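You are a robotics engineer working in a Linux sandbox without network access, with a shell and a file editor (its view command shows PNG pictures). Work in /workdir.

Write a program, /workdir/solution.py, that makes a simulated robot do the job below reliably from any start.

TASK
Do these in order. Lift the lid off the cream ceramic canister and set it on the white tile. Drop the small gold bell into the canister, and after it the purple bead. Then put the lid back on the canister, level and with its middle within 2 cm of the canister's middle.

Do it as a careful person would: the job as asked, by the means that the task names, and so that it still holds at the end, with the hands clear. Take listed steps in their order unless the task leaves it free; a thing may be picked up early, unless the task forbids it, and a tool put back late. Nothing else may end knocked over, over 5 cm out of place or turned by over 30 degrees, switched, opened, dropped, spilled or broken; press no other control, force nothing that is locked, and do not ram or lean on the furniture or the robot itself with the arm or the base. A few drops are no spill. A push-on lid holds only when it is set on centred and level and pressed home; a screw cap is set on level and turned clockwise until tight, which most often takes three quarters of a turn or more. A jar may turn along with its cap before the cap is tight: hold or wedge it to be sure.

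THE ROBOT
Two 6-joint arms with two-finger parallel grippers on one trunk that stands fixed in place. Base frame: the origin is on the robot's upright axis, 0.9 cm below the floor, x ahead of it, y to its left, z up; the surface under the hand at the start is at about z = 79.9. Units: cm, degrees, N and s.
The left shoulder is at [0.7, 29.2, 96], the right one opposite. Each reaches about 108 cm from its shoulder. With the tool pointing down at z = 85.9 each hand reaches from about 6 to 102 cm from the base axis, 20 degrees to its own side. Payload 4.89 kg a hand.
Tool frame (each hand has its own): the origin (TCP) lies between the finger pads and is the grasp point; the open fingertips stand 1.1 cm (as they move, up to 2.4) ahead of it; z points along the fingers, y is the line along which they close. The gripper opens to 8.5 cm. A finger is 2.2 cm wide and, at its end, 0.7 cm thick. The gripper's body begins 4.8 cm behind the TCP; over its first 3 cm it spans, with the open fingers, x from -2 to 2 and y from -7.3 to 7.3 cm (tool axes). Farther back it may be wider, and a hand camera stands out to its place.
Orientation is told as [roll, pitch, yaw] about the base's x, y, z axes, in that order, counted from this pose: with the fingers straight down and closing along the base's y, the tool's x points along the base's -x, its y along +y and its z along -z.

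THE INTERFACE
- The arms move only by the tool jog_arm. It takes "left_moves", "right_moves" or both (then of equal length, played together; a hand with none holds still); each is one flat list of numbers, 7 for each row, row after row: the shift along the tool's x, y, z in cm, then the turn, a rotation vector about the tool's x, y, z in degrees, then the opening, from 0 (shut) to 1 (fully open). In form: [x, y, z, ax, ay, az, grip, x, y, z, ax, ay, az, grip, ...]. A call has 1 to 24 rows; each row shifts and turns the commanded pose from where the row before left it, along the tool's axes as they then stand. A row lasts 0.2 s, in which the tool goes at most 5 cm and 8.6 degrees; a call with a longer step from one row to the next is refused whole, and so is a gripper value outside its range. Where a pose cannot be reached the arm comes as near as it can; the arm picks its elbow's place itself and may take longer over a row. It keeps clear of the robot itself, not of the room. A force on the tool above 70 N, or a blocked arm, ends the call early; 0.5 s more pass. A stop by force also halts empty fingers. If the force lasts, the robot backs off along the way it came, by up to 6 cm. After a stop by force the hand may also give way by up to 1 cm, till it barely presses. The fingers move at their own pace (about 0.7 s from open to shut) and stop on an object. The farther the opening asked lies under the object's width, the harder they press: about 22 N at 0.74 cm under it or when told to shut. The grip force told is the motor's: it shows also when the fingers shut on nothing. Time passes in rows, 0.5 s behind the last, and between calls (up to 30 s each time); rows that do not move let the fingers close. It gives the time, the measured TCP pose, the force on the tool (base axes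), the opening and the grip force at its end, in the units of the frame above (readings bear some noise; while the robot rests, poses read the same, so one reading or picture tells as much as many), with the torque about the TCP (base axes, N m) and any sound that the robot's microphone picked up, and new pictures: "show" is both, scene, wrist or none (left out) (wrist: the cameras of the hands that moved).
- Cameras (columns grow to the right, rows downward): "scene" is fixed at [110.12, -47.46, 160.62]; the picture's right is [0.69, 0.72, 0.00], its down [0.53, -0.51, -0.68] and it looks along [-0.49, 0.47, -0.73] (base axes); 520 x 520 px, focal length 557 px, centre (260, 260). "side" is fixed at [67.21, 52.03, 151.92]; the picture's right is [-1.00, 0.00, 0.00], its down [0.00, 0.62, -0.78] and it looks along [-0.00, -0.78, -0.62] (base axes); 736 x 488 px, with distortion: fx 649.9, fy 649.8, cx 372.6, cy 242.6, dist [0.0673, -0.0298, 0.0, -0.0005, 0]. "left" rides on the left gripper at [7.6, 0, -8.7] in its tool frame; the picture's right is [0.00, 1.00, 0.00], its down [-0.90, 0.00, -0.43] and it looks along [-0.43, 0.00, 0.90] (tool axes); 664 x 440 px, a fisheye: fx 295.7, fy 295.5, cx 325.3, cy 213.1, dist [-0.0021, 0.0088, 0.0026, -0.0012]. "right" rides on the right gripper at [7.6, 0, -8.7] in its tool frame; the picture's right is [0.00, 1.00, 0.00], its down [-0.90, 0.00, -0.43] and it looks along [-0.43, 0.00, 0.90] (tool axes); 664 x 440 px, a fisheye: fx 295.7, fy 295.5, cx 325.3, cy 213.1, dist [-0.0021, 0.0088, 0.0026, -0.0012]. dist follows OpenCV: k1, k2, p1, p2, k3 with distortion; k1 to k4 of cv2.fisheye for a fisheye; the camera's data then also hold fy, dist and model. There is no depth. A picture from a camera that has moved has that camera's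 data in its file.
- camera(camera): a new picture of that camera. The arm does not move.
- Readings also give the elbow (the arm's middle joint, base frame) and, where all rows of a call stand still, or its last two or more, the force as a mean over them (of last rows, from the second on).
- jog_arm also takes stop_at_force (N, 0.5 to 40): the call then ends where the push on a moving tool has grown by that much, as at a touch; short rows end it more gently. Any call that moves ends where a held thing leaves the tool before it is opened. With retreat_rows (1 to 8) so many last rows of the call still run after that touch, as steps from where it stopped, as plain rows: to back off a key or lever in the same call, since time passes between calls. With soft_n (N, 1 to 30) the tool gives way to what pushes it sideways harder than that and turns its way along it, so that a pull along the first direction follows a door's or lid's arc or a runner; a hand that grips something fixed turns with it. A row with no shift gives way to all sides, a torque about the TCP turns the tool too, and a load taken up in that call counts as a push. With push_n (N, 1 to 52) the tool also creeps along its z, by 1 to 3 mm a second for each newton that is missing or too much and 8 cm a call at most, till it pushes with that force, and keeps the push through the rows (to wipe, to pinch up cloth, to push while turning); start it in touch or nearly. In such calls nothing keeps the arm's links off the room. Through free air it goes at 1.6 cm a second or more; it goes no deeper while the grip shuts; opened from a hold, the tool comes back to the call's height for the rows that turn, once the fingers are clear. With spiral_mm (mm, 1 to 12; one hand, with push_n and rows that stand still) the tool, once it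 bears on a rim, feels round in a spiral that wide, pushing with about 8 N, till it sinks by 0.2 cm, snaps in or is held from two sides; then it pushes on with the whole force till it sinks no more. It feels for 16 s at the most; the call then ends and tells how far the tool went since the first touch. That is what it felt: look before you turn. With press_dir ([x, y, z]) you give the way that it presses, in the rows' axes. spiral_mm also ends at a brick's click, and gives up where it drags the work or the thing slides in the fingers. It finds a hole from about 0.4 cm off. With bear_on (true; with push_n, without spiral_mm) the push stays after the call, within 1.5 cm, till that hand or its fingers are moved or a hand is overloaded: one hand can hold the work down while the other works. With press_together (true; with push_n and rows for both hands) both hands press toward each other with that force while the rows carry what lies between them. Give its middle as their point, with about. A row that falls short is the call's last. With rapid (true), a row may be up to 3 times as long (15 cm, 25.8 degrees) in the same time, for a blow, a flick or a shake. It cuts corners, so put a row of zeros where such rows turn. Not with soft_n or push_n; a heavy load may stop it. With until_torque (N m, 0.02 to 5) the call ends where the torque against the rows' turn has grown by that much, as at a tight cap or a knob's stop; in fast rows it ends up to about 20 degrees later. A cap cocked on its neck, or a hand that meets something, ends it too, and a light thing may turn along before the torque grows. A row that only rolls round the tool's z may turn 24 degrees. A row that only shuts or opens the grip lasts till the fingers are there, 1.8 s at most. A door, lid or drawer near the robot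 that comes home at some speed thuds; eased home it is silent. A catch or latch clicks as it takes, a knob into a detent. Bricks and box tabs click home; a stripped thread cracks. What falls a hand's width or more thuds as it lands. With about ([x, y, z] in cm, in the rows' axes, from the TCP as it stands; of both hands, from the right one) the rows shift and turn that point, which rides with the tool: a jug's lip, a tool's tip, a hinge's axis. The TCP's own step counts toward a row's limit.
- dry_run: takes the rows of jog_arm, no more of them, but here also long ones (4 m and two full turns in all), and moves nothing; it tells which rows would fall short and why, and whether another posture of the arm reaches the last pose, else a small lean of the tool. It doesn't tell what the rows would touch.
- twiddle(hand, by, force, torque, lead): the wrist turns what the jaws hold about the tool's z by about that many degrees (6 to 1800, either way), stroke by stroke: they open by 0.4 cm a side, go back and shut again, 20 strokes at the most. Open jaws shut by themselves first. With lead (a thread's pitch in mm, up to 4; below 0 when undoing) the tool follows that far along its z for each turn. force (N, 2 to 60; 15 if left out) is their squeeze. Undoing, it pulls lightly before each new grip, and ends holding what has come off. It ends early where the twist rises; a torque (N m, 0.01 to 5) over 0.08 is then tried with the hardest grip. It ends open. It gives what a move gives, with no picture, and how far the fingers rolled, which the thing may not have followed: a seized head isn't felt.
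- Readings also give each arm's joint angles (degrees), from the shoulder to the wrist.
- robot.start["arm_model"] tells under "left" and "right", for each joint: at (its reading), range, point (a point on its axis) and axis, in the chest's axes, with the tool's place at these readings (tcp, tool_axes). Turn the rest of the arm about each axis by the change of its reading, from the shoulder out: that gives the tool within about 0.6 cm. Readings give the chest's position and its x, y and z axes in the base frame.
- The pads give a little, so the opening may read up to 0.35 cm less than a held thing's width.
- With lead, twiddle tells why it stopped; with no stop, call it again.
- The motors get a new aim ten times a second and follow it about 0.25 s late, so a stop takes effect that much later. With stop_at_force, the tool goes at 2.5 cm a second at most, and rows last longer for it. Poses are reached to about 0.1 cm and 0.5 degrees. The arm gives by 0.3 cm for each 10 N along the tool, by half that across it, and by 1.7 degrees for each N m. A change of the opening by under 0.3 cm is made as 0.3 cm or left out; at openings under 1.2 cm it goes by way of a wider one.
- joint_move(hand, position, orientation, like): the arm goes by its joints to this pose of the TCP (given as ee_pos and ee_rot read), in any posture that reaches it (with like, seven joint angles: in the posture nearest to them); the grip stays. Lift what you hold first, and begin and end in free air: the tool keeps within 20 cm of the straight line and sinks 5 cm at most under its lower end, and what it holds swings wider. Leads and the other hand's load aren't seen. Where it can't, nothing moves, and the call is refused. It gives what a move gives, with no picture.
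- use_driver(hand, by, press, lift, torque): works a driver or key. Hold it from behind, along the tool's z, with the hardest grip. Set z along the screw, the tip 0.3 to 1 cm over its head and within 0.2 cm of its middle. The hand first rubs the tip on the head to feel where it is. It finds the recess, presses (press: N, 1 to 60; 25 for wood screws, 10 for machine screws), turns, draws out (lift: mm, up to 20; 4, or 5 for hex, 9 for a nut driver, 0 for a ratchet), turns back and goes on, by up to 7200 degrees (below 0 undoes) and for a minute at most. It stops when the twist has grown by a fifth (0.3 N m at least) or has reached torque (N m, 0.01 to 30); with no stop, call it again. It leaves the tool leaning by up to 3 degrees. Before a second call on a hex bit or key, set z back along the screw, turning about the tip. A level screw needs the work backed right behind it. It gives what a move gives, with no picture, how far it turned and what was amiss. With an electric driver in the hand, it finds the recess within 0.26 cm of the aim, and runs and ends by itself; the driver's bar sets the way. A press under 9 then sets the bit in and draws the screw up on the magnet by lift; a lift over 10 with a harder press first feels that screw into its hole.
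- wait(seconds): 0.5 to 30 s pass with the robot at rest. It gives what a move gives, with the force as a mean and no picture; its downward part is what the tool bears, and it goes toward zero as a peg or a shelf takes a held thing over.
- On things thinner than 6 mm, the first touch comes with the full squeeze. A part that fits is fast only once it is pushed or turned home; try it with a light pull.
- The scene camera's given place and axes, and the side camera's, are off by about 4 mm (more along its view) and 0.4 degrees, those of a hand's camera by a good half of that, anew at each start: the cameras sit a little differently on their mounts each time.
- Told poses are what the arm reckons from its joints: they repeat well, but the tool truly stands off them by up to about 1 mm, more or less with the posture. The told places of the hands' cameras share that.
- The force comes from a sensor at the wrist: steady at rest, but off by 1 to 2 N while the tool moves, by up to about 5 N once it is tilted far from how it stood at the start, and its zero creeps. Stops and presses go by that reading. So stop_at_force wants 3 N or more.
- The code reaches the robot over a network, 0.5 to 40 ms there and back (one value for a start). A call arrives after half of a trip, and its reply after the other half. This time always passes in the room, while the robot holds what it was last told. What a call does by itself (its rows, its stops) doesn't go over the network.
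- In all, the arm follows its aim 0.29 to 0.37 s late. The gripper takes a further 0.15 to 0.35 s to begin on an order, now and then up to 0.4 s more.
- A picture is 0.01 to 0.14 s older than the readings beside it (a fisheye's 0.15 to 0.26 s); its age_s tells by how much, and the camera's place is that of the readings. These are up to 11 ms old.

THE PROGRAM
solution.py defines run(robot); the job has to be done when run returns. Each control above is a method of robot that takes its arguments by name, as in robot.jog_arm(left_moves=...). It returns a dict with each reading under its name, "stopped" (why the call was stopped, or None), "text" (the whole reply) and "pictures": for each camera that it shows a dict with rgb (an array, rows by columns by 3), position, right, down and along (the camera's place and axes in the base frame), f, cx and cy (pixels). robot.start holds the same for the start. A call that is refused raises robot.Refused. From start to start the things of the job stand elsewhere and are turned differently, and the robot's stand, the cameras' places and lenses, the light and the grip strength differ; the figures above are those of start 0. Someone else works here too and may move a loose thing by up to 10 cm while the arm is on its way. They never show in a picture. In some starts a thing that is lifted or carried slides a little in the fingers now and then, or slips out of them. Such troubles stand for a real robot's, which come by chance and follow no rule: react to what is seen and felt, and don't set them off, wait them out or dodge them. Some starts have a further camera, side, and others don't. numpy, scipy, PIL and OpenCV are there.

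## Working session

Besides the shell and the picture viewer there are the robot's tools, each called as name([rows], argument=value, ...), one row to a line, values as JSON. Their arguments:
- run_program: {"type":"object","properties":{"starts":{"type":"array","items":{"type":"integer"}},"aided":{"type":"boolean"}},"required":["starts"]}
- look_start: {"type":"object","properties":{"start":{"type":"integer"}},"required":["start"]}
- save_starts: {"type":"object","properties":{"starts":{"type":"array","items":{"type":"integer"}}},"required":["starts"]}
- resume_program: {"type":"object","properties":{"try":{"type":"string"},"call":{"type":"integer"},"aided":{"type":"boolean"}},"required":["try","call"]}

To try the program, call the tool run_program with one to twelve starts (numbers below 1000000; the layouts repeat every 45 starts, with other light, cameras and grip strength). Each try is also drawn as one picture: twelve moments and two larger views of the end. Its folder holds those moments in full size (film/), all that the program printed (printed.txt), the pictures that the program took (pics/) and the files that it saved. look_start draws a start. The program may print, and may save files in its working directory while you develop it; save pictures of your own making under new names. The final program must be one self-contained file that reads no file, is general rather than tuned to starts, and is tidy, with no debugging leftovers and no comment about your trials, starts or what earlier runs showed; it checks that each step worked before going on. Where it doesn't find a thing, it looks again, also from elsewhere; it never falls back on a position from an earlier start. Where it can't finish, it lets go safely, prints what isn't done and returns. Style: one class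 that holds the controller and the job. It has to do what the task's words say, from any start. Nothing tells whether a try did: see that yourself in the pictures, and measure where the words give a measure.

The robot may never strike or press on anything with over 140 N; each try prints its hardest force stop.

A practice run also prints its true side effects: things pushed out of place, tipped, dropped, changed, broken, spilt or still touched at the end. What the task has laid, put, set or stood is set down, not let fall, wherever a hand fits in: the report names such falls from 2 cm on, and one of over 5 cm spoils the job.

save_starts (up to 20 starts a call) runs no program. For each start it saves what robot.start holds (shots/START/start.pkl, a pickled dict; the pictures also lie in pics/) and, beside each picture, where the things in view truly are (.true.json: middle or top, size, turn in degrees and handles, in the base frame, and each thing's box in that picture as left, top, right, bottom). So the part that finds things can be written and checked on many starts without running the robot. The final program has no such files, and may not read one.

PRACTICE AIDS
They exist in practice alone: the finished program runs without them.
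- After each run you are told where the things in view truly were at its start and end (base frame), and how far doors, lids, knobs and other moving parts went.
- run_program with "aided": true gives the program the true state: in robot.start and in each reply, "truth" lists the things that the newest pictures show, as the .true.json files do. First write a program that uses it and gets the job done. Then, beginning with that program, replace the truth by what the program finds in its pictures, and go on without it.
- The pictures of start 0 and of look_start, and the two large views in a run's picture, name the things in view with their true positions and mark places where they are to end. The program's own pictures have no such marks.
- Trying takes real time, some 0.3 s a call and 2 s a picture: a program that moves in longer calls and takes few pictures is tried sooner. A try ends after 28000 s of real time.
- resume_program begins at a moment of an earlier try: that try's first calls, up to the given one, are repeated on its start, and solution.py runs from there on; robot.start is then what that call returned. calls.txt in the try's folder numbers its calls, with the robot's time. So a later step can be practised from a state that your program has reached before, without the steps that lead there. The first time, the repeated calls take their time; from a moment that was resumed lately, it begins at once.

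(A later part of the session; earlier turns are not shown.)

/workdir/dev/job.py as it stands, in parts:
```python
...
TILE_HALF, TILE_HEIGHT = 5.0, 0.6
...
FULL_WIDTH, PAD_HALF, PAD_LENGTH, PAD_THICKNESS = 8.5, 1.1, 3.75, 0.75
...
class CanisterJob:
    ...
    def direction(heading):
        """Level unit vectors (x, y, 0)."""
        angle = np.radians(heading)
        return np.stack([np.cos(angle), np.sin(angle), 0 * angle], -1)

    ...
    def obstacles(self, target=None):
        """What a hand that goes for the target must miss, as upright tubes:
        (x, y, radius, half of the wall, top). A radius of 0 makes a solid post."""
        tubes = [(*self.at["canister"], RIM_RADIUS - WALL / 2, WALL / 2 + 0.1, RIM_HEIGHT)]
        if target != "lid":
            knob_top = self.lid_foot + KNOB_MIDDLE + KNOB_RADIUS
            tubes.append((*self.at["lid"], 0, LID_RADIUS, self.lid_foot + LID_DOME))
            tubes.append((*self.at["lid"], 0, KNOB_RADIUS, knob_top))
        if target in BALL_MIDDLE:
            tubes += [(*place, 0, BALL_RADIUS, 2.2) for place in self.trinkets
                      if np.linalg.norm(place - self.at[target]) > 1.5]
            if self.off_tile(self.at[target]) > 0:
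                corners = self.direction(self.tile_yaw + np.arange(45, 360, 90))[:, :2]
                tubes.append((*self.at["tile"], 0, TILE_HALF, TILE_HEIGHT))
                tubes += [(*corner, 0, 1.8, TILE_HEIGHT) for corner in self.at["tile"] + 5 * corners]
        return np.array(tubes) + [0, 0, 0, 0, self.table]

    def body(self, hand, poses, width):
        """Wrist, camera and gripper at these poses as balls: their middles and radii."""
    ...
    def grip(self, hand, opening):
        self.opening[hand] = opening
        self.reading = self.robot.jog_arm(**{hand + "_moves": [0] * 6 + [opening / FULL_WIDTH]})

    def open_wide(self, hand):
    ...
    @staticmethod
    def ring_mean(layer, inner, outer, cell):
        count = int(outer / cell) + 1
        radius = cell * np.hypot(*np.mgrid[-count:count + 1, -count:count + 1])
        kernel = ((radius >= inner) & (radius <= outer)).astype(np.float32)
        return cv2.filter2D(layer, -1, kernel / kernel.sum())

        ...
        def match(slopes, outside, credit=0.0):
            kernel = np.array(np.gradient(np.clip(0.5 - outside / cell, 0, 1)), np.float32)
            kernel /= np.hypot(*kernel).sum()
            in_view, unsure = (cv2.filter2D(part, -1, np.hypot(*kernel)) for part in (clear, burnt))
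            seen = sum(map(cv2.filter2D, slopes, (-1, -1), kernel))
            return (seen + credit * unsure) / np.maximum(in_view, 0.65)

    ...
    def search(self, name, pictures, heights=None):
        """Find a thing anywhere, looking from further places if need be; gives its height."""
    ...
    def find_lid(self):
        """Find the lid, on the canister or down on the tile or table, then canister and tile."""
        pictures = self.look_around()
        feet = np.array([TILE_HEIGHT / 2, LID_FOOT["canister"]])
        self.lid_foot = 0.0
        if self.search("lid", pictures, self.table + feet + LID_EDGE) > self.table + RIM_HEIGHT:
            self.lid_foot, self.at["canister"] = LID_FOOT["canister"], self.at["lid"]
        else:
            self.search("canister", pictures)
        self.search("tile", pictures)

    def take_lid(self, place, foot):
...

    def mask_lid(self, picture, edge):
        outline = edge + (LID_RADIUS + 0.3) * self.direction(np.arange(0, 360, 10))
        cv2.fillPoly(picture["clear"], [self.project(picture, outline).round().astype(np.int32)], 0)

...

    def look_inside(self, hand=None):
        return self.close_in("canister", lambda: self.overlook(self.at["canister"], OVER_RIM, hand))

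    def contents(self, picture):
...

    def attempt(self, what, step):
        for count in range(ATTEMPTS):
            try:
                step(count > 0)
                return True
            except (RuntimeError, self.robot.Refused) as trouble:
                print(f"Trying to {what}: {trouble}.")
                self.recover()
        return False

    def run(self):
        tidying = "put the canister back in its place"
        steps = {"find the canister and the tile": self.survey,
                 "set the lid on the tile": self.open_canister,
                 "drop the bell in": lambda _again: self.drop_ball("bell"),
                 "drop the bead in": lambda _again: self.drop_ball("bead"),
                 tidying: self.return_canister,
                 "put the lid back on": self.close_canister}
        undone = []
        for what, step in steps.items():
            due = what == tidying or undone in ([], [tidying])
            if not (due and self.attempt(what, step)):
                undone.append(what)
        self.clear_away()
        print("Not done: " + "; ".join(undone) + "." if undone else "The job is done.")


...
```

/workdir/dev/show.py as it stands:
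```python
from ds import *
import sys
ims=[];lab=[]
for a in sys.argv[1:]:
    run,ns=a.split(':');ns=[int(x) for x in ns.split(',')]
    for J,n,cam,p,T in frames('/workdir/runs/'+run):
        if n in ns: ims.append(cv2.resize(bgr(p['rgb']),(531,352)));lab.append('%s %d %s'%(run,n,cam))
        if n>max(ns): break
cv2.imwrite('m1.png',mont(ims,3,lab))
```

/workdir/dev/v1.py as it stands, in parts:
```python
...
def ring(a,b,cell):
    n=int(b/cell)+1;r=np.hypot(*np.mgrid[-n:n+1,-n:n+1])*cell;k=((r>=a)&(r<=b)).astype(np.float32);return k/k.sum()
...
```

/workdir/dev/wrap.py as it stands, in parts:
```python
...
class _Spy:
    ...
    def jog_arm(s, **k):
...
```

run_program(starts=[135,136,137,138,139,143,144,145], aided=true)

```text
start 135: the program ran to its end; ended at 214 s after 161 calls; force stops 0; side effects: none; picture: runs/010_start135/film.png
truly, at the start (base frame, cm): canister lid middle [91.5, -6.0, 90.4], turned -5.0 degrees; fern tile middle [85.3, -24.5, 79.3], turned -159.0 degrees; jingle bell middle [84.6, -12.1, 80.0], turned 130.0 degrees; canister middle [91.5, -6.0, 84.0], turned -5.0 degrees; wooden bead middle [79.6, -7.5, 79.8], turned -120.0 degrees
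truly, at the end (base frame, cm): canister lid middle [91.4, -6.1, 90.4], turned -7.0 degrees; fern tile middle [85.3, -24.5, 79.3], turned -159.0 degrees; canister middle [91.6, -6.0, 84.0], turned -5.0 degrees; chalk stick middle [67.6, -49.2, 81.4], turned 144.0 degrees; quilting ruler middle [56.4, -54.2, 79.1], turned 174.0 degrees; chalk stick middle [69.3, -50.4, 81.4], turned 144.0 degrees; chalk box middle [69.3, -50.4, 80.6], turned 144.0 degrees; chalk stick middle [71.0, -51.7, 81.4], turned 144.0 degrees
truly, parts that move: sewing cabinet lid turns from 0 (shut) to 180 (open) degrees: -0 at the start, -0 to -0 on the way, -0 at the end; fourth walnut drawer slides from 0 (shut) to 281 (open) mm: 0 at the start, 0 to 0 on the way, 0 at the end
injected: bias 0.5 0
Trying to put the lid back on: the lid has not sunk into the rim.
The job is done.

start 136: the program ran to its end; ended at 275 s after 195 calls; force stops 0; side effects: none; picture: runs/010_start136/film.png
truly, at the start (base frame, cm): canister lid middle [94.0, -4.4, 90.7], turned 66.0 degrees; fern tile middle [94.5, -18.7, 79.6], turned 7.0 degrees; jingle bell middle [84.0, 17.2, 80.2], turned 111.0 degrees; canister middle [94.0, -4.4, 84.3], turned 66.0 degrees; wooden bead middle [93.9, 14.8, 80.1], turned -56.0 degrees
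truly, at the end (base frame, cm): canister lid middle [94.0, -4.3, 90.7], turned 70.0 degrees; fern tile middle [94.5, -18.7, 79.6], turned 7.0 degrees; canister middle [93.9, -4.2, 84.3], turned 67.0 degrees; quilting ruler middle [61.2, -44.0, 79.4], turned 177.0 degrees; chalk stick middle [72.2, -38.5, 81.7], turned 147.0 degrees; chalk stick middle [73.9, -39.7, 81.7], turned 147.0 degrees; chalk box middle [73.9, -39.7, 80.9], turned 147.0 degrees; chalk stick middle [75.7, -40.8, 81.7], turned 147.0 degrees
truly, parts that move: sewing cabinet lid turns from 0 (shut) to 180 (open) degrees: -0 at the start, -0 to -0 on the way, -0 at the end
injected: bias 0.0 1.0
Trying to put the lid back on: the lid has not sunk into the rim.
Trying to put the lid back on: the lid has not sunk into the rim.
The job is done.

start 137: the program ran to its end; ended at 267 s after 164 calls; force stops 0; side effects: none; picture: runs/010_start137/film.png
truly, at the start (base frame, cm): canister lid middle [86.8, 17.5, 90.3], turned 66.0 degrees; fern tile middle [86.8, -19.9, 79.2], turned 124.0 degrees; jingle bell middle [77.1, 2.8, 79.9], turned -33.0 degrees; canister middle [86.8, 17.5, 83.9], turned 66.0 degrees; wooden bead middle [94.3, 7.0, 79.7], turned -156.0 degrees; sewing cabinet lid middle [78.9, -5.6, 78.0], turned to -0.0 degrees (shut 0.0, open 180.0); chalk stick middle [68.2, -39.9, 81.3], turned 145.0 degrees
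truly, at the end (base frame, cm): canister lid middle [86.8, 17.5, 90.3], turned 68.0 degrees; fern tile middle [86.8, -19.9, 79.2], turned 124.0 degrees; jingle bell middle [86.3, 18.7, 79.9], turned 1.0 degrees; canister middle [86.7, 17.4, 83.9], turned 66.0 degrees; wooden bead middle [87.9, 16.0, 80.1], turned -161.0 degrees; quilting ruler middle [57.1, -45.0, 79.1], turned 175.0 degrees; chalk stick middle [68.2, -39.9, 81.3], turned 145.0 degrees; chalk stick middle [69.9, -41.1, 81.3], turned 145.0 degrees; chalk box middle [69.9, -41.1, 80.5], turned 145.0 degrees; chalk stick middle [71.7, -42.3, 81.3], turned 145.0 degrees; pin jar middle [87.6, -46.2, 93.0], turned -115.0 degrees; ribbon spool middle [75.1, -51.6, 80.0], turned 89.0 degrees
truly, parts that move: sewing cabinet lid turns from 0 (shut) to 180 (open) degrees: -0 at the start, -0 to -0 on the way, -0 at the end
injected: drop 0 2.5
Trying to set the lid on the tile: the lid is not in the fingers.
The job is done.

start 138: the program ran to its end; ended at 322 s after 192 calls; force stops 0; side effects: canister lid was dropped, not set down; picture: runs/010_start138/film.png
truly, at the start (base frame, cm): canister lid middle [86.8, 12.4, 90.6], turned 147.0 degrees; fern tile middle [94.2, -5.1, 79.4], turned 133.0 degrees; jingle bell middle [83.2, 20.9, 80.1], turned 2.0 degrees; canister middle [86.8, 12.4, 84.1], turned 147.0 degrees; wooden bead middle [96.8, 31.3, 79.9], turned 161.0 degrees; chalk stick middle [75.8, -30.5, 81.5], turned 154.0 degrees; quilting ruler middle [65.6, -37.2, 79.3], turned -176.0 degrees; chalk stick middle [77.7, -31.4, 81.5], turned 154.0 degrees; chalk box middle [77.7, -31.4, 80.7], turned 154.0 degrees; chalk stick middle [79.6, -32.3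, 81.5], turned 154.0 degrees
truly, at the end (base frame, cm): canister lid middle [94.5, -0.8, 81.5], turned -68.0 degrees; fern tile middle [94.2, -5.1, 79.4], turned 133.0 degrees; jingle bell middle [83.2, 20.9, 80.1], turned 2.0 degrees; canister middle [86.8, 12.4, 84.1], turned 147.0 degrees; wooden bead middle [96.8, 31.3, 79.9], turned 161.0 degrees; quilting ruler middle [65.6, -37.2, 79.3], turned -176.0 degrees; chalk stick middle [75.8, -30.5, 81.5], turned 154.0 degrees; chalk stick middle [77.7, -31.4, 81.5], turned 154.0 degrees; chalk box middle [77.7, -31.4, 80.7], turned 154.0 degrees; chalk stick middle [79.6, -32.3, 81.5], turned 154.0 degrees
truly, parts that move: sewing cabinet lid turns from 0 (shut) to 180 (open) degrees: -0 at the start, -0 to -0 on the way, -0 at the end
injected: drop 0 5.5
Trying to set the lid on the tile: the lid is not in the fingers.
Trying to set the lid on the tile: the lid is never where it seemed to be.
Trying to set the lid on the tile: the lid is never where it seemed to be.
Trying to set the lid on the tile: the lid is never where it seemed to be.
Trying to set the lid on the tile: the lid is never where it seemed to be.
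Trying to set the lid on the tile: the lid is never where it seemed to be.
Not done: set the lid on the tile; drop the bell in; drop the bead in; put the lid back on.

start 139: the program ran to its end; ended at 333 s after 213 calls; force stops 0; side effects: canister lid was dropped, not set down; picture: runs/010_start139/film.png
truly, at the start (base frame, cm): canister lid middle [91.6, 4.1, 89.6], turned -175.0 degrees; fern tile middle [96.3, -10.0, 78.5], turned 9.0 degrees; jingle bell middle [93.9, 25.3, 79.1], turned 140.0 degrees; canister middle [91.6, 4.1, 83.2], turned -175.0 degrees; wooden bead middle [89.4, 12.1, 79.0], turned 103.0 degrees
truly, at the end (base frame, cm): canister lid middle [95.4, -10.1, 80.6], turned -165.0 degrees; fern tile middle [96.3, -10.0, 78.5], turned 9.0 degrees; jingle bell middle [93.9, 25.3, 79.1], turned 140.0 degrees; canister middle [91.6, 4.1, 83.2], turned -175.0 degrees; wooden bead middle [89.4, 12.1, 79.0], turned 103.0 degrees; quilting ruler middle [64.9, -42.5, 78.3], turned -179.0 degrees; chalk stick middle [75.5, -36.1, 80.6], turned 151.0 degrees; chalk stick middle [77.3, -37.2, 80.6], turned 151.0 degrees; chalk box middle [77.3, -37.2, 79.8], turned 151.0 degrees; chalk stick middle [79.2, -38.2, 80.6], turned 151.0 degrees
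truly, parts that move: sewing cabinet lid turns from 0 (shut) to 180 (open) degrees: -0 at the start, -0 to -0 on the way, -0 at the end
injected: drop 0 8.0
Trying to set the lid on the tile: the lid is not in the fingers.
Trying to set the lid on the tile: the lid is never where it seemed to be.
Trying to set the lid on the tile: the lid is never where it seemed to be.
Trying to set the lid on the tile: the lid is never where it seemed to be.
Trying to set the lid on the tile: the lid is never where it seemed to be.
Trying to set the lid on the tile: the lid is never where it seemed to be.
Not done: set the lid on the tile; drop the bell in; drop the bead in; put the lid back on.

start 143: the program ran to its end; ended at 278 s after 179 calls; force stops 0; side effects: none; picture: runs/010_start143/film.png
truly, at the start (base frame, cm): canister lid middle [94.7, -1.3, 90.4], turned 26.0 degrees; fern tile middle [92.0, -16.4, 79.3], turned 156.0 degrees; jingle bell middle [89.3, 17.7, 80.0], turned -3.0 degrees; canister middle [94.7, -1.3, 84.0], turned 26.0 degrees; wooden bead middle [94.6, 12.4, 79.8], turned 36.0 degrees; quilting ruler middle [62.3, -42.3, 79.2], turned 179.0 degrees; chalk stick middle [73.1, -36.4, 81.4], turned 149.0 degrees; chalk stick middle [74.9, -37.5, 81.4], turned 149.0 degrees; chalk box middle [74.9, -37.5, 80.6], turned 149.0 degrees; chalk stick middle [76.7, -38.6, 81.4], turned 149.0 degrees
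truly, at the end (base frame, cm): canister lid middle [94.7, -0.7, 90.4], turned 43.0 degrees; fern tile middle [92.0, -16.4, 79.3], turned 156.0 degrees; canister middle [94.6, -1.0, 84.0], turned 26.0 degrees; quilting ruler middle [62.3, -42.3, 79.2], turned 179.0 degrees; chalk stick middle [73.1, -36.4, 81.4], turned 149.0 degrees; chalk stick middle [74.9, -37.5, 81.4], turned 149.0 degrees; chalk box middle [74.9, -37.5, 80.6], turned 149.0 degrees; chalk stick middle [76.7, -38.6, 81.4], turned 149.0 degrees
truly, parts that move: sewing cabinet lid turns from 0 (shut) to 180 (open) degrees: -0 at the start, -0 to -0 on the way, -0 at the end
injected: drop 1 10.0
Trying to put the lid back on: the lid is not in the fingers.
The job is done.

start 144: the program ran to its end; ended at 449 s after 325 calls; force stops 0; side effects: canister lid was dropped, not set down; picture: runs/010_start144/film.png
truly, at the start (base frame, cm): canister lid middle [86.2, 9.3, 89.4], turned 82.0 degrees; fern tile middle [89.5, -31.1, 78.3], turned -159.0 degrees; jingle bell middle [66.1, 20.9, 79.0], turned 106.0 degrees; canister middle [86.2, 9.3, 83.0], turned 82.0 degrees; wooden bead middle [93.1, 19.3, 78.8], turned 117.0 degrees; sewing cabinet lid middle [83.7, -6.7, 77.1], turned to -0.0 degrees (shut 0.0, open 180.0)
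truly, at the end (base frame, cm): canister lid middle [89.8, -30.9, 80.5], turned 75.0 degrees; fern tile middle [89.5, -31.1, 78.3], turned -159.0 degrees; canister middle [86.1, 9.3, 83.0], turned 82.0 degrees; quilting ruler middle [65.3, -47.8, 78.1], turned 180.0 degrees; chalk stick middle [76.0, -41.8, 80.4], turned 150.0 degrees; chalk stick middle [77.8, -42.8, 80.4], turned 150.0 degrees; chalk box middle [77.8, -42.8, 79.6], turned 150.0 degrees; chalk stick middle [79.6, -43.9, 80.4], turned 150.0 degrees
truly, parts that move: sewing cabinet lid turns from 0 (shut) to 180 (open) degrees: -0 at the start, -0 to -0 on the way, -0 at the end
injected: relay 0 0
Trying to set the lid on the tile: the lid is not in the fingers.
Trying to set the lid on the tile: the lid is not in the fingers.
Trying to set the lid on the tile: the lid is not in the fingers.
Trying to drop the bell in: the bell is not where it should be.
Trying to put the lid back on: the lid is not in the fingers.
Trying to put the lid back on: no hand gets at the lid.
Trying to put the lid back on: no hand gets at the lid.
Trying to put the lid back on: no hand gets at the lid.
Trying to put the lid back on: no hand gets at the lid.
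Trying to put the lid back on: no hand gets at the lid.
Not done: put the lid back on.

start 145: the program ran to its end; ended at 229 s after 162 calls; force stops 0; side effects: none; picture: runs/010_start145/film.png
truly, at the start (base frame, cm): canister lid middle [95.0, -1.4, 91.3], turned -130.0 degrees; fern tile middle [91.3, -21.3, 80.1], turned -135.0 degrees; jingle bell middle [89.3, 16.9, 80.8], turned 89.0 degrees; canister middle [95.0, -1.4, 84.8], turned -130.0 degrees; wooden bead middle [84.6, 14.6, 80.6], turned 2.0 degrees; chalk stick middle [72.0, -41.4, 82.2], turned 145.0 degrees; quilting ruler middle [60.9, -46.5, 80.0], turned 175.0 degrees; chalk stick middle [73.8, -42.6, 82.2], turned 145.0 degrees; chalk box middle [73.8, -42.6, 81.4], turned 145.0 degrees; chalk stick middle [75.5, -43.8, 82.2], turned 145.0 degrees
truly, at the end (base frame, cm): canister lid middle [95.0, -1.5, 91.3], turned -134.0 degrees; fern tile middle [91.3, -21.3, 80.1], turned -135.0 degrees; jingle bell middle [92.9, 0.5, 80.9], turned 51.0 degrees; canister middle [95.0, -1.4, 84.8], turned -130.0 degrees; quilting ruler middle [60.9, -46.5, 80.0], turned 175.0 degrees; chalk stick middle [72.0, -41.4, 82.2], turned 145.0 degrees; chalk stick middle [73.8, -42.6, 82.2], turned 145.0 degrees; chalk box middle [73.8, -42.6, 81.4], turned 145.0 degrees; chalk stick middle [75.5, -43.8, 82.2], turned 145.0 degrees
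truly, parts that move: sewing cabinet lid turns from 0 (shut) to 180 (open) degrees: -0 at the start, -0 to -0 on the way, -0 at the end
injected: drop 1 3.7
Trying to put the lid back on: the lid is not in the fingers.
The job is done.
```

```bash
cd /workdir; for s in 136 137 138 139 143 145; do echo $s $(grep "true canister lid" runs/010_start$s/log.txt | awk '{print $NF}') $(grep "set_lid" runs/010_start$s/log.txt | awk '{printf "[%.2f]", $4}'); done; grep -v "spot\|fit_circle\| cam \|plan_lid\|search" runs/010_start144/log.txt | cut -c1-150 | grep -B12 '^!! .*_canister.*fingers'; cd dev; python3 show.py 010_start138:36,37,38,39 010_start139:36,37,38,39; grep -n "cam " ../runs/010_start138/log.txt | head -14 | tr '\n' ' '
```

```text
136 0 0 0 0 0 6 6 6 0 0 0 0 [0.01][0.47][0.44][0.04]
137 0 0 0 0 0 1 0 [0.00][-0.01][-0.04]
138 0 143 [0.00]
139 0 150 [0.00]
143 0 0 0 0 7 7 7 0 [0.02][0.00][0.24]
145 0 0 0 1 0 0 0 0 0 [0.01][0.00][0.00]
    12 . 29.5 r [85.98, 9.11, 96.51] [0.0, 22.4, -137.4] F [-1.1, 0.9, 0.4] w 8.53 
* see ['lid'] 0.10460769285138459 at [86.23  9.36] ERR [0.03 0.06]
    15 . 32.1 r [85.96, 9.08, 95.32] [-0.1, 22.5, -137.4] F [-1.1, 0.1, 0.3] w 4.23 
    16 . 33.9 r [86.02, 9.14, 92.8] [-0.1, 22.5, -137.4] F [-1.4, 0.3, 0.5] w 4.23 
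    17 . 37.4 r [86.01, 9.08, 91.81] [0.4, 22.6, -137.2] F [-0.5, 0.1, 2.0] w 4.23 stopped in row 15 (right hand): TOUCH; the commanded pose now lies 
* touch_down ['right'] 0.02023552855078492 tableERR 0.00
    18 . 38.2 r [85.97, 9.11, 92.27] [-0.1, 22.5, -137.4] F [-1.3, 0.4, 0.0] w 4.23 
    19 . 39.6 r [85.98, 9.1, 92.28] [-0.1, 22.5, -137.4] F [-1.4, 0.4, 0.1] w 2.09 
    20 . 40.8 r [85.98, 9.09, 93.77] [-0.1, 22.5, -137.4] F [-0.7, 0.4, -0.8] w 2.09 
    21 . 41.8 r [85.94, 9.11, 96.49] [-0.2, 22.5, -137.4] F [-0.7, 0.5, 0.3] w 1.97 
    22 . 42.4 r [85.56, 8.68, 96.49] [-0.1, 22.5, -137.4] F [-0.5, 0.8, 0.2] w 0.0 stopped in row 1 (right hand): the held thing left the tool; the co
!! set_lid ['right'] the lid is not in the fingers
!! open_canister [] the lid is not in the fingers
--
    37 . 60.8 r [70.02, -12.97, 99.95] [0.1, 22.7, -145.1] F [-1.0, -0.6, -0.5] w 8.47 
* see_trinkets [] None [[59.1, -16.1], [59.2, 0.4]]
    40 . 63.9 r [86.18, 9.04, 96.41] [0.0, 22.1, -137.5] F [-1.4, 0.1, 0.2] w 8.53 
* see ['lid'] 0.10806735131624577 at [86.41  9.19] ERR [ 0.11 -0.01]
    43 . 66.3 r [85.97, 8.94, 95.33] [0.5, 22.4, -137.3] F [-1.0, -0.4, 0.4] w 4.15 
    44 . 68.1 r [86.21, 8.94, 92.84] [-0.1, 22.8, -137.6] F [-0.6, 0.4, 0.3] w 4.15 
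    45 . 71.7 r [86.2, 8.92, 91.78] [-0.2, 22.8, -137.6] F [-0.4, 0.1, 1.0] w 4.15 stopped in row 15 (right hand): TOUCH; the commanded pose now lies 
* touch_down ['right'] -0.030000000000001137 tableERR 0.02
    46 . 72.7 r [86.11, 8.97, 92.24] [-0.1, 22.3, -137.5] F [-0.1, -0.1, -0.4] w 4.15 
    47 . 74.7 r [86.11, 8.97, 92.28] [-0.1, 22.3, -137.5] F [-0.6, -0.2, -0.4] w 2.0 
    48 . 75.9 r [86.14, 8.97, 93.74] [-0.1, 22.3, -137.5] F [-0.4, 0.2, -1.2] w 2.0 
    49 . 76.9 r [86.14, 8.95, 96.59] [-0.1, 22.3, -137.5] F [-1.0, 0.1, 0.0] w 0.0 stopped in row 2 (right hand): the held thing left the tool; the co
!! open_canister [] the lid is not in the fingers
--
    90 . 142.9 r [72.62, -10.65, 96.51] [0.0, 22.2, 167.8] F [-0.3, 0.2, 0.4] w 8.53 
        true canister lid [72.9, -10.8, 79.9] yaw 88.0 tilt 0
* see ['lid'] 0.025350645581737673 at [ 73.   -10.78] ERR [0.1  0.02]
    93 . 148.6 r [72.66, -10.7, 86.8] [-0.2, 22.8, 167.6] F [-0.2, -0.2, 0.1] w 8.53 
* see ['lid'] 0.041589020838742184 at [ 72.96 -10.79] ERR [0.06 0.01]
    96 . 151.1 r [72.55, -10.72, 85.85] [0.0, 22.2, 167.2] F [-0.7, 0.3, 0.2] w 4.23 
    97 . 152.9 r [72.55, -10.73, 83.33] [0.3, 22.6, 167.9] F [-1.3, 0.1, 0.0] w 4.23 
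    98 . 156.4 r [72.6, -10.7, 82.26] [-0.3, 22.5, 167.1] F [-0.8, -0.2, 0.9] w 4.23 stopped in row 15 (right hand): TOUCH; the commanded pose now lie
* touch_down ['right'] -0.04999999999999716 tableERR 0.02
    99 . 157.2 r [72.57, -10.76, 82.74] [0.4, 22.7, 167.9] F [-0.7, 0.2, -0.8] w 4.23 
    100 . 158.6 r [72.57, -10.75, 82.76] [0.4, 22.7, 167.9] F [-0.4, -0.2, -0.4] w 2.12 
    101 . 160.3 r [72.53, -10.71, 84.39] [-0.3, 22.4, 167.6] F [-0.4, -0.2, 0.0] w 0.0 stopped in row 3 (right hand): the held thing left the tool; th
!! open_canister [] the lid is not in the fingers
--
    238 . 353.8 r [89.03, -31.0, 96.51] [-0.3, 22.6, 167.3] F [-0.6, 0.0, -0.4] w 8.53 
* see ['lid'] 0.008217158733285828 at [ 89.4  -31.03] ERR [ 0.1  -0.03]
    241 . 359.2 r [89.02, -30.92, 87.44] [0.1, 22.4, 167.3] F [-1.1, 0.2, 0.0] w 8.53 
* see ['lid'] 0.012173861264958978 at [ 89.4  -31.02] ERR [ 0.1  -0.02]
    244 . 361.7 r [89.04, -30.92, 86.43] [0.1, 22.3, 167.5] F [-0.7, 0.6, 0.4] w 4.23 
    245 . 363.5 r [89.04, -30.94, 83.91] [0.1, 22.3, 167.5] F [-0.3, 0.9, 0.2] w 4.23 
    246 . 366.9 r [89.02, -30.99, 82.86] [-0.3, 22.5, 167.4] F [-0.8, 0.2, 1.5] w 4.23 stopped in row 14 (right hand): TOUCH; the commanded pose now l
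* touch_down ['right'] -0.04999999999999716 tableERR 0.02
    247 . 367.7 r [89.01, -30.96, 83.38] [0.0, 23.0, 167.4] F [-1.2, 0.1, -0.4] w 4.23 
    248 . 369.1 r [89.01, -30.91, 83.39] [0.3, 22.8, 167.6] F [-0.5, 0.4, -0.2] w 2.09 
    249 . 370.3 r [88.97, -30.95, 84.83] [-0.2, 23.0, 167.4] F [0.0, -0.1, -1.3] w 2.09 
    250 . 372.0 r [89.03, -30.94, 96.54] [0.0, 22.3, 167.5] F [-0.6, -0.3, -0.6] w 0.0 stopped in row 6 (right hand): the held thing left the tool; th
!! close_canister [] the lid is not in the fingers
17:    4 cam left 38:    8 cam right 44:    11 cam right 66:    27 cam scene 68:    29 cam right 69:    31 cam left 70:    32 cam side 74:    35 cam left 80:    40 cam right 90:    43 cam right 96:    46 cam right 103:    50 cam left 110:    54 cam right 117:    58 cam left 
```

View /workdir/dev/m1.png

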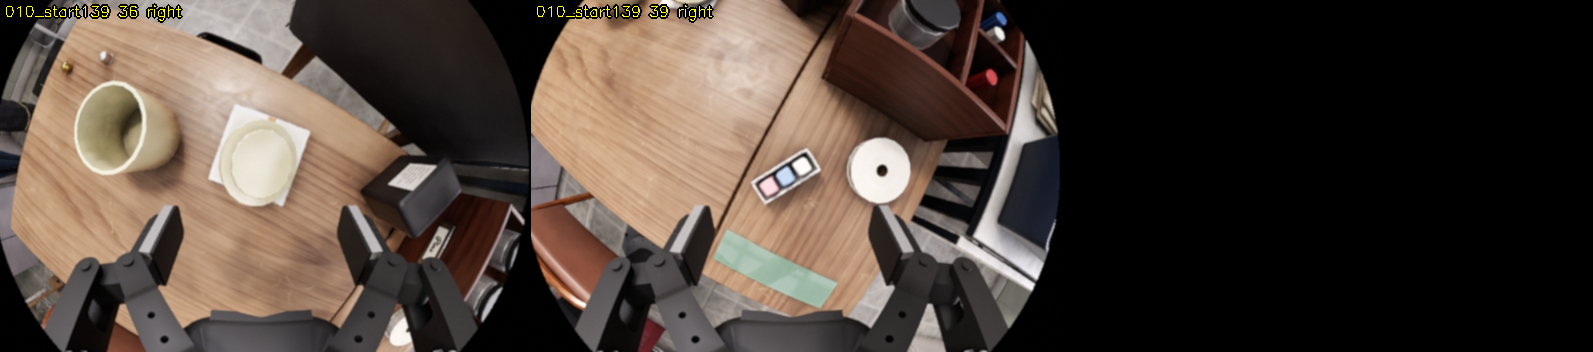

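```bash
cd /workdir/dev; cat > st2.py <<'E'
import glob,re,sys,numpy as np
np.set_printoptions(precision=1,suppress=True)
N={'bell':'jingle bell','bead':'wooden bead','lid':'canister lid'};cnt=0;E=[]
for run in sorted(glob.glob('/workdir/runs/'+sys.argv[1])+glob.glob('/workdir/runs/'+sys.argv[2])):
    L=open(run+'/log.txt').read().split('\n');M=[];name='lid';T={};held=None;out=[];pend=False
    for i,l in enumerate(L):
        m=re.match(r'\s+true (.*) (\[.*\]) yaw (\S+) tilt (\S+)',l)
        if m: T[m[1]]=np.array(eval(m[2])+[float(m[3]),float(m[4])]);continue
        if pend and held:
            d=T[N[held[0]]][:3]-M[-1]['p']-held[1];held[2].append((round(d[2],1).item(),int(T[N[held[0]]][4]-held[3])))
        pend=bool(re.match(r'\s+\d+ cam',l))
        m=re.match(r"\* plan_pick \['(\w+)",l)
        if m: name=m[1]
        if l.startswith('* plan_lid'): name='lid'
        m=re.match(r'\s+\d+ \. \S+ (\w) (\[.*?\]) (\[.*?\]) F (\[.*?\]) w (\S+)(.*)',l)
        if m:
            M.append(dict(p=np.array(eval(m[2])),w=float(m[5]),s=m[6]))
            if len(M)>3 and 'TOUCH' in M[-3]['s'] and M[-3]['w']>2.8 and .8<M[-1]['w']<2.5: held=(name,T[N[name]][:3]-M[-1]['p'],[],T[N[name]][4],[M[-1]['w']]);cnt+=1
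            elif held:
                w=M[-1]['w']
                if w<.5 or w>held[4][-1]+.4:
                    out.append((held[0],held[2],sorted(set(held[4]))[::-1],'OUT' if w<.5 else ''));held=None
                else: held[4].append(w)
    if any(o[3] or any(abs(x[0])>.15 for x in o[1]) for o in out): print(run.split('/')[-1],' | '.join('%s %s %s'%(o[0],o[1],o[3]) for o in out))
print(cnt)
E
python3 st2.py '00[5-9]*' '010_start144'; grep -h "see \['canister'\]" ../runs/010*/log.txt | grep -v inf | sed 's/.*ERR \[//;s/\]//' | awk '{d=sqrt($1*$1+$2*$2); s+=d; x+=$1;y+=$2;n++; if(d>m)m=d} END{print n,s/n,m,x/n,y/n}';  grep -h "see \['canister'\]" ../runs/009*/log.txt | grep -v inf | sed 's/.*ERR \[//;s/\]//' | awk '{d=sqrt($1*$1+$2*$2); s+=d; x+=$1;y+=$2;n++; if(d>m)m=d} END{print n,s/n,m,x/n,y/n}'
```

```text
005_start13 lid [(-0.0, 0)]  | bell [] OUT
005_start2 lid [(0.0, 0)]  | bell [(0.0, 5)]  | bead [(0.1, 13)]  | lid [] OUT | lid [(-0.0, 1), (-0.0, 1)] 
006_start15 lid [] OUT | lid [(0.0, 1)]  | bell [(0.1, 5), (0.0, 5)]  | bead [(0.2, 13), (0.2, 15)]  | lid [(-0.0, 0), (0.0, 0)] 
006_start19 lid [(0.0, 0)]  | bell [(0.0, 6), (0.1, 6)]  | bead [(0.1, 13), (0.2, 13)]  | lid [(0.0, 1), (0.1, 1)] 
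006_start58 lid [] OUT | lid [(0.0, 0)]  | bell [(-0.0, 5), (-0.0, 5)]  | bead [(0.0, 5), (0.1, 5)]  | lid [(0.0, 1), (-0.0, 1)] 
006_start59 lid [] OUT | lid [(0.0, 1)]  | bell [(0.1, 5), (0.1, 5)]  | bead [(-0.1, 5), (-0.1, 5)]  | lid [(-0.0, 0), (-0.0, 0)] 
006_start61 lid [(0.1, 0)]  | bell [(-0.2, 4), (-0.1, 4)]  | bead [(0.2, 9), (0.2, 9)]  | lid [(0.0, 0), (0.0, 0)] 
008_start91 lid [] OUT | lid [(0.0, 0)]  | bell [(0.1, 8), (0.1, 8)]  | bead [(0.0, 10), (0.0, 10)]  | lid [(0.0, 1), (-0.0, 0)] 
008_start92 lid [(0.0, 1)]  | bell [(0.0, 5), (-0.0, 5)]  | bead [(0.2, 13), (0.1, 13)]  | lid [(-0.0, 0), (-0.1, 1)] 
008_start93 lid [(0.0, 1)]  | bell [(0.0, 6), (0.0, 6)]  | bead [(0.3, 17), (0.3, 17)]  | lid [(0.0, 0), (-0.0, 1)] 
008_start97 lid [(0.1, 0)]  | bell [(0.0, 5), (0.1, 5)]  | bead [(0.1, 5), (0.1, 5)]  | lid [] OUT | lid [(0.0, 1), (0.1, 1)] 
009_start102 lid [(-0.0, 0)]  | bell [(0.0, 4), (0.0, 4)]  | bead [(0.0, 5), (0.0, 5)]  | lid [] OUT | lid [(0.1, 4), (0.0, 4)] 
009_start108 lid [(0.1, 0)]  | bell [(0.0, 10), (0.1, 10)]  | bead [] OUT | bead [(0.3, -23), (0.4, -23)]  | lid [(0.1, 1), (0.0, 1)] 
009_start52 lid [(-0.0, 1)]  | bell [(0.1, 3), (0.0, 3)]  | bead [(0.0, 8), (0.2, 15)]  | lid [(-0.0, 2), (0.0, 2)] 
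009_start53 lid [(-0.0, 0)]  | bell [(0.0, 8), (0.1, 8)]  | bead [(0.1, 15), (0.2, 15)]  | lid [(-0.1, 0), (-0.0, 0)] 
010_start144 lid [] OUT | lid [] OUT | lid [(-0.0, 4)]  | lid [] OUT | lid [(-0.0, 1)]  | bell [(0.0, 5), (0.0, 5)]  | bead [(0.2, 12), (0.2, 12)]  | lid [] OUT
210
67 0.111729 0.245967 0.078209 0.0283582
151 0.121367 0.449444 0.0422517 0.00602649
```

```bash
cd /workdir; grep "see_trinkets\|^!!\|plan_lid" runs/010_start144/log.txt | cut -c1-150 | tail -22 | head -14; grep -B22 -m1 "no hand gets" runs/010_start144/log.txt | cut -c1-150; grep -A75 "^\* set_lid \['right'\] 0.4[67]" runs/010_start136/log.txt | grep -v "spot \| cam \|plan_lid" | cut -c1-140 | tail -42
```

```text
!! open_canister [] the lid is not in the fingers
* plan_lid [] ('right', (-12.85477884561885), (22.5)) 
* plan_lid [] ('right', (-12.568005756794555), (22.5)) 
* plan_lid [] ('right', (-12.568005756794555), (22.5)) 
* see_trinkets [] None [[66.2, 20.8]]
!! drop_ball ['bell'] the bell is not where it should be
* see_trinkets [] None [[63.1, 15.4]]
* see_trinkets [] None [[93.3, 19.4], [99.9, 11.3]]
* see_trinkets [] None [[59.1, -16.1], [59.2, 0.4]]
* plan_lid [] ('right', (-12.515564859716406), (22.5)) 
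* plan_lid [] ('right', (-12.515564859716406), (22.5)) 
!! close_canister [] the lid is not in the fingers
* see_trinkets [] None [[58.9, 13.5]]
!! close_canister [] no hand gets at the lid
    255 . 378.8 r [49.94, -33.93, 110.8] [-0.2, 0.3, 157.8] F [-0.6, 0.2, -0.8] w 1.39 
* recover [] None 
    256 cam scene
        true canister lid [89.8, -30.9, 80.5] yaw 75.0 tilt 0
    258 cam right
    260 cam left
    261 cam side
* spot ['lid'] (([ 90.  , -31.75]), (0.76038706)) 
* spot ['lid'] (([ 93.25, -20.75]), (0.28558132)) 
* search ['lid'] 79.72311134178418 at [ 90.   -31.75] ERR [ 0.2  -0.85]
* spot ['canister'] (([86.25,  9.25]), (0.7858792)) 
* search ['canister'] 88.02311134178417 at [86.25  9.25] ERR [ 0.15 -0.05]
* spot ['tile'] (([65., 19.]), (0.6243875)) 
* search ['tile'] 78.62311134178417 at [65. 19.] ERR [-24.5  50.1]
    262 . 386.0 l [83.05, 11.22, 96.53] [-0.2, 22.5, 147.7] F [-0.9, 0.3, 0.4] w 8.53 
    264 cam left
* spot_near ['canister'] (([86.45,  9.25]), (0.93371236), (0.0)) 
* fit_circle [] [86.26  9.3  87.87] 
* see ['canister'] 0.05303363825360395 at [86.26  9.3 ] ERR [0.16 0.  ]
    265 . 389.1 l [57.71, 16.38, 100.1] [0.0, 22.8, 143.1] F [-1.0, -0.2, 0.1] w 8.53 
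    267 cam left
* see_trinkets [] None [[58.9, 13.5]]
!! close_canister [] no hand gets at the lid
* touch_down ['right'] 0.480000000000004 tableERR -0.03
    143 . 205.4 r [93.82, -3.35, 93.97] [0.2, 22.5, -145.9] F [0.6, -0.3, -0.6] w 4.24 
    144 . 206.9 r [93.84, -3.37, 94.01] [0.3, 22.6, -145.9] F [1.4, -0.8, 0.0] w 2.13 
    145 . 208.2 r [93.82, -3.36, 95.52] [-0.2, 22.3, -146.0] F [0.8, 0.2, -1.5] w 2.13 
    146 . 209.2 r [93.84, -3.35, 97.71] [0.1, 22.5, -146.3] F [0.6, -0.6, -2.0] w 2.13 
    147 . 210.9 r [86.0, -8.68, 97.74] [0.0, 22.5, -146.3] F [0.8, -0.3, -0.9] w 2.13 
        true canister lid [86.1, -8.5, 94.8] yaw 68.0 tilt 6
        true canister [93.9, -4.2, 84.3] yaw 67.0 tilt 0
        true wooden bead [92.5, -1.8, 80.5] yaw 109.0 tilt 73
* spot_near ['lid'] (([86.23, -8.15]), (0.7448957), (0.0)) 
* fit_circle [] [86.25 -8.26 94.1 ] 
* look_with_lid ['right'] [ 0.24  0.41 -3.67] 
* spot_near ['canister'] (([94.17, -4.16]), (0.90457934), (0.0)) 
* fit_circle [] [94.07 -4.14 89.18] 
* see ['canister'] 0.9859762339625664 at [94.07 -4.14] ERR [0.17 0.06]
    150 . 213.7 r [93.68, -4.34, 97.81] [-0.2, 22.7, -145.9] F [0.7, 0.2, -1.6] w 2.13 
    151 . 215.1 r [93.8, -4.33, 96.06] [0.0, 22.3, -146.3] F [0.2, 0.4, -0.7] w 2.13 
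        true canister lid [93.9, -4.2, 93.1] yaw 68.0 tilt 6
* spot_near ['lid'] (([94.02, -3.81]), (0.8520853), (0.0)) 
* fit_circle [] [94.01 -3.96 92.45] 
* look_with_lid ['right'] [ 0.21  0.36 -3.61] 
* spot_near ['canister'] (([100.67,  -8.74]), (0.33513585), (0.0)) 
* check_rim_hidden [] None 
    154 . 217.5 r [93.86, -4.55, 94.99] [0.2, 22.9, -146.1] F [0.6, -0.3, -1.3] w 2.13 
    155 . 220.7 r [93.79, -4.56, 94.0] [-0.2, 22.7, -146.3] F [0.9, 0.0, 0.6] w 2.13 stopped in row 14 (right hand): TOUCH; the commanded po
* touch_down ['right'] 0.21281443454472537 tableERR -0.03
    156 . 222.0 r [93.79, -4.56, 94.01] [-0.2, 22.7, -146.3] F [0.8, 0.0, 0.3] w 2.75 
    157 . 223.3 r [93.79, -4.55, 94.01] [-0.2, 22.7, -146.3] F [0.9, 0.0, 0.2] w 3.56 
    158 . 224.6 r [93.78, -4.55, 97.95] [0.1, 22.3, -146.2] F [0.7, 0.1, -0.7] w 3.56 
    159 . 226.1 r [93.78, -4.55, 98.0] [0.1, 22.3, -146.2] F [0.6, 0.3, -0.8] w 8.53 
    160 . 227.0 r [93.76, -4.42, 97.79] [-0.1, 22.7, -146.3] F [0.8, 0.3, -0.9] w 8.53 
* set_lid ['right'] 0.4399999999999977 
!! close_canister [] the lid has not sunk into the rim
    162 . 231.2 r [49.97, -33.91, 112.26] [0.1, 0.3, -166.4] F [0.5, 0.7, 1.0] w 8.53 
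* recover [] None 
        true canister lid [93.9, -4.5, 90.7] yaw 69.0 tilt 0
* search ['lid'] 90.17311134178418 at [93.5 -4.5] ERR [-0.4  0. ]
* search ['tile'] 79.87311134178417 at [ 94.25 -18.75] ERR [-0.25 -0.05]
    169 . 239.4 r [93.18, -4.71, 97.73] [-0.2, 22.4, -146.8] F [0.4, -0.3, -0.3] w 8.53 
* spot_near ['lid'] (([93.9, -4.3]), (0.9711293), (0.0)) 
* fit_circle [] [94.01 -4.39 90.21] 
* see ['lid'] 0.5219700772735896 at [94.01 -4.39] ERR [0.11 0.11]
```

```bash
cd /workdir/dev; python3 - <<'E'
s=open('job.py').read()
def rep(a,b):
    global s
    assert s.count(a)==1,(s.count(a),a)
    s=s.replace(a,b)
rep('''            self.search("canister", pictures)
        self.search("tile", pictures)
''','''            self.search("canister", pictures)
''')
rep('''        """Find the lid, on the canister or down on the tile or table, then canister and tile."""''',
'''        """Find the canister and the lid, which is on it or down on the tile or the table."""''')
rep('''        self.opening[hand] = opening
        self.reading = self.robot.jog_arm(**{hand + "_moves": [0] * 6 + [opening / FULL_WIDTH]})
''','''        self.opening[hand] = min(opening, FULL_WIDTH)
        row = [0] * 6 + [self.opening[hand] / FULL_WIDTH]
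        self.reading = self.robot.jog_arm(**{hand + "_moves": row})
''')
open('job.py','w').write(s)
E
awk 'length>100{print FNR": "length": "$0}' job.py
python3 - <<'E'
import ast,re
s=open('/workdir/dev/job.py').read();t=ast.parse(s)
names=[n.name for n in ast.walk(t) if isinstance(n,ast.FunctionDef)]+re.findall(r'\b[A-Z][A-Z_]{2,}\b',s)+['suppress','product','ndimage','signal','least_squares','Rotation']
print([n for n in set(names) if len(re.findall(r'\b'+n+r'\b',s))<2])
for f in ast.walk(t):
    if isinstance(f,ast.FunctionDef):
        st={n.id for n in ast.walk(f) if isinstance(n,ast.Name) and isinstance(n.ctx,ast.Store)}|{a.arg for a in f.args.args};ld={n.id for n in ast.walk(f) if isinstance(n,ast.Name) and isinstance(n.ctx,ast.Load)}
        if st-ld-{'_'}: print(f.name,st-ld)
print([f.name for f in t.body[-2].body if isinstance(f,ast.FunctionDef) and not ast.get_docstring(f)])
E
```

```text
198: 101:                 tubes += [(*corner, 0, 1.8, TILE_HEIGHT) for corner in self.at["tile"] + 5 * corners]
621: 105:         return signal.fftconvolve(edges, ring * np.exp(-2j * np.arctan2(y, x)) / ring.sum(), "same").real
664: 101:         self.clutter = ndimage.distance_transform_edt(~taken) - ndimage.distance_transform_edt(taken)
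708: 101:         """The (hand, heading, tilt) that takes the lid and sets it down there; None if none does."""
['INTER_LINEAR', 'MORPH_ELLIPSE', '__init__', 'BORDER_REPLICATE']
return_canister {'_again'}
approach {'lean'}
['__init__', 'shifted', 'at_height', 'tool_frame', 'pose', 'width', 'grip', 'open_wide', 'check_hold', 'take_hold', 'park', 'look_around', 'ring_mean', 'nearer_hand', 'free_of_trinkets', 'mask_lid', 'look_inside', 'clear_away', 'attempt', 'run']
```

```bash
cd /workdir/dev; python3 - <<'E'
s=open('job.py').read()
def rep(a,b):
    global s
    assert s.count(a)==1,(s.count(a),a)
    s=s.replace(a,b)
rep('''                corners = self.direction(self.tile_yaw + np.arange(45, 360, 90))[:, :2]
''','''                corners = TILE_HALF * self.direction(self.tile_yaw + np.arange(45, 360, 90))[:, :2]
''')
rep('self.at["tile"] + 5 * corners]','self.at["tile"] + corners]')
rep('''        return signal.fftconvolve(edges, ring * np.exp(-2j * np.arctan2(y, x)) / ring.sum(), "same").real
''','''        kernel = ring * np.exp(-2j * np.arctan2(y, x)) / ring.sum()
        return signal.fftconvolve(edges, kernel, "same").real
''')
rep('''        self.clutter = ndimage.distance_transform_edt(~taken) - ndimage.distance_transform_edt(taken)
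''','''        outside, inside = map(ndimage.distance_transform_edt, (~taken, taken))
        self.clutter = outside - inside
''')
rep('sets it down there; None if none does."""','sets it down there, or None."""')
rep('''    def mask_lid(self, picture, edge):
''','''    def mask_lid(self, picture, edge):
        """Mark as hidden what a lid covers, given the middle of its edge."""
''')
rep('''    def attempt(self, what, step):
''','''    def attempt(self, what, step):
        """Run a step until it works, telling it whether this is a new try after a mishap."""
''')
rep('''    def ring_mean(layer, inner, outer, cell):
''','''    def ring_mean(layer, inner, outer, cell):
        """For each cell: the layer's mean between two circles around it."""
''')
rep('''    def run(self):
''','''    def run(self):
        """Take the steps in order; after one that fails, only the tidying is still done."""
''')
rep('''    def look_inside(self, hand=None):
''','''    def look_inside(self, hand=None):
        """A picture from right over the canister's mouth."""
''')
open('job.py','w').write(s)
E
awk 'length>100{print FNR": "length": "$0}' job.py; cd ..; cat dev/job.py dev/wrap.py > solution.py; python3 -c "import solution"
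```

```text
(no output)
```

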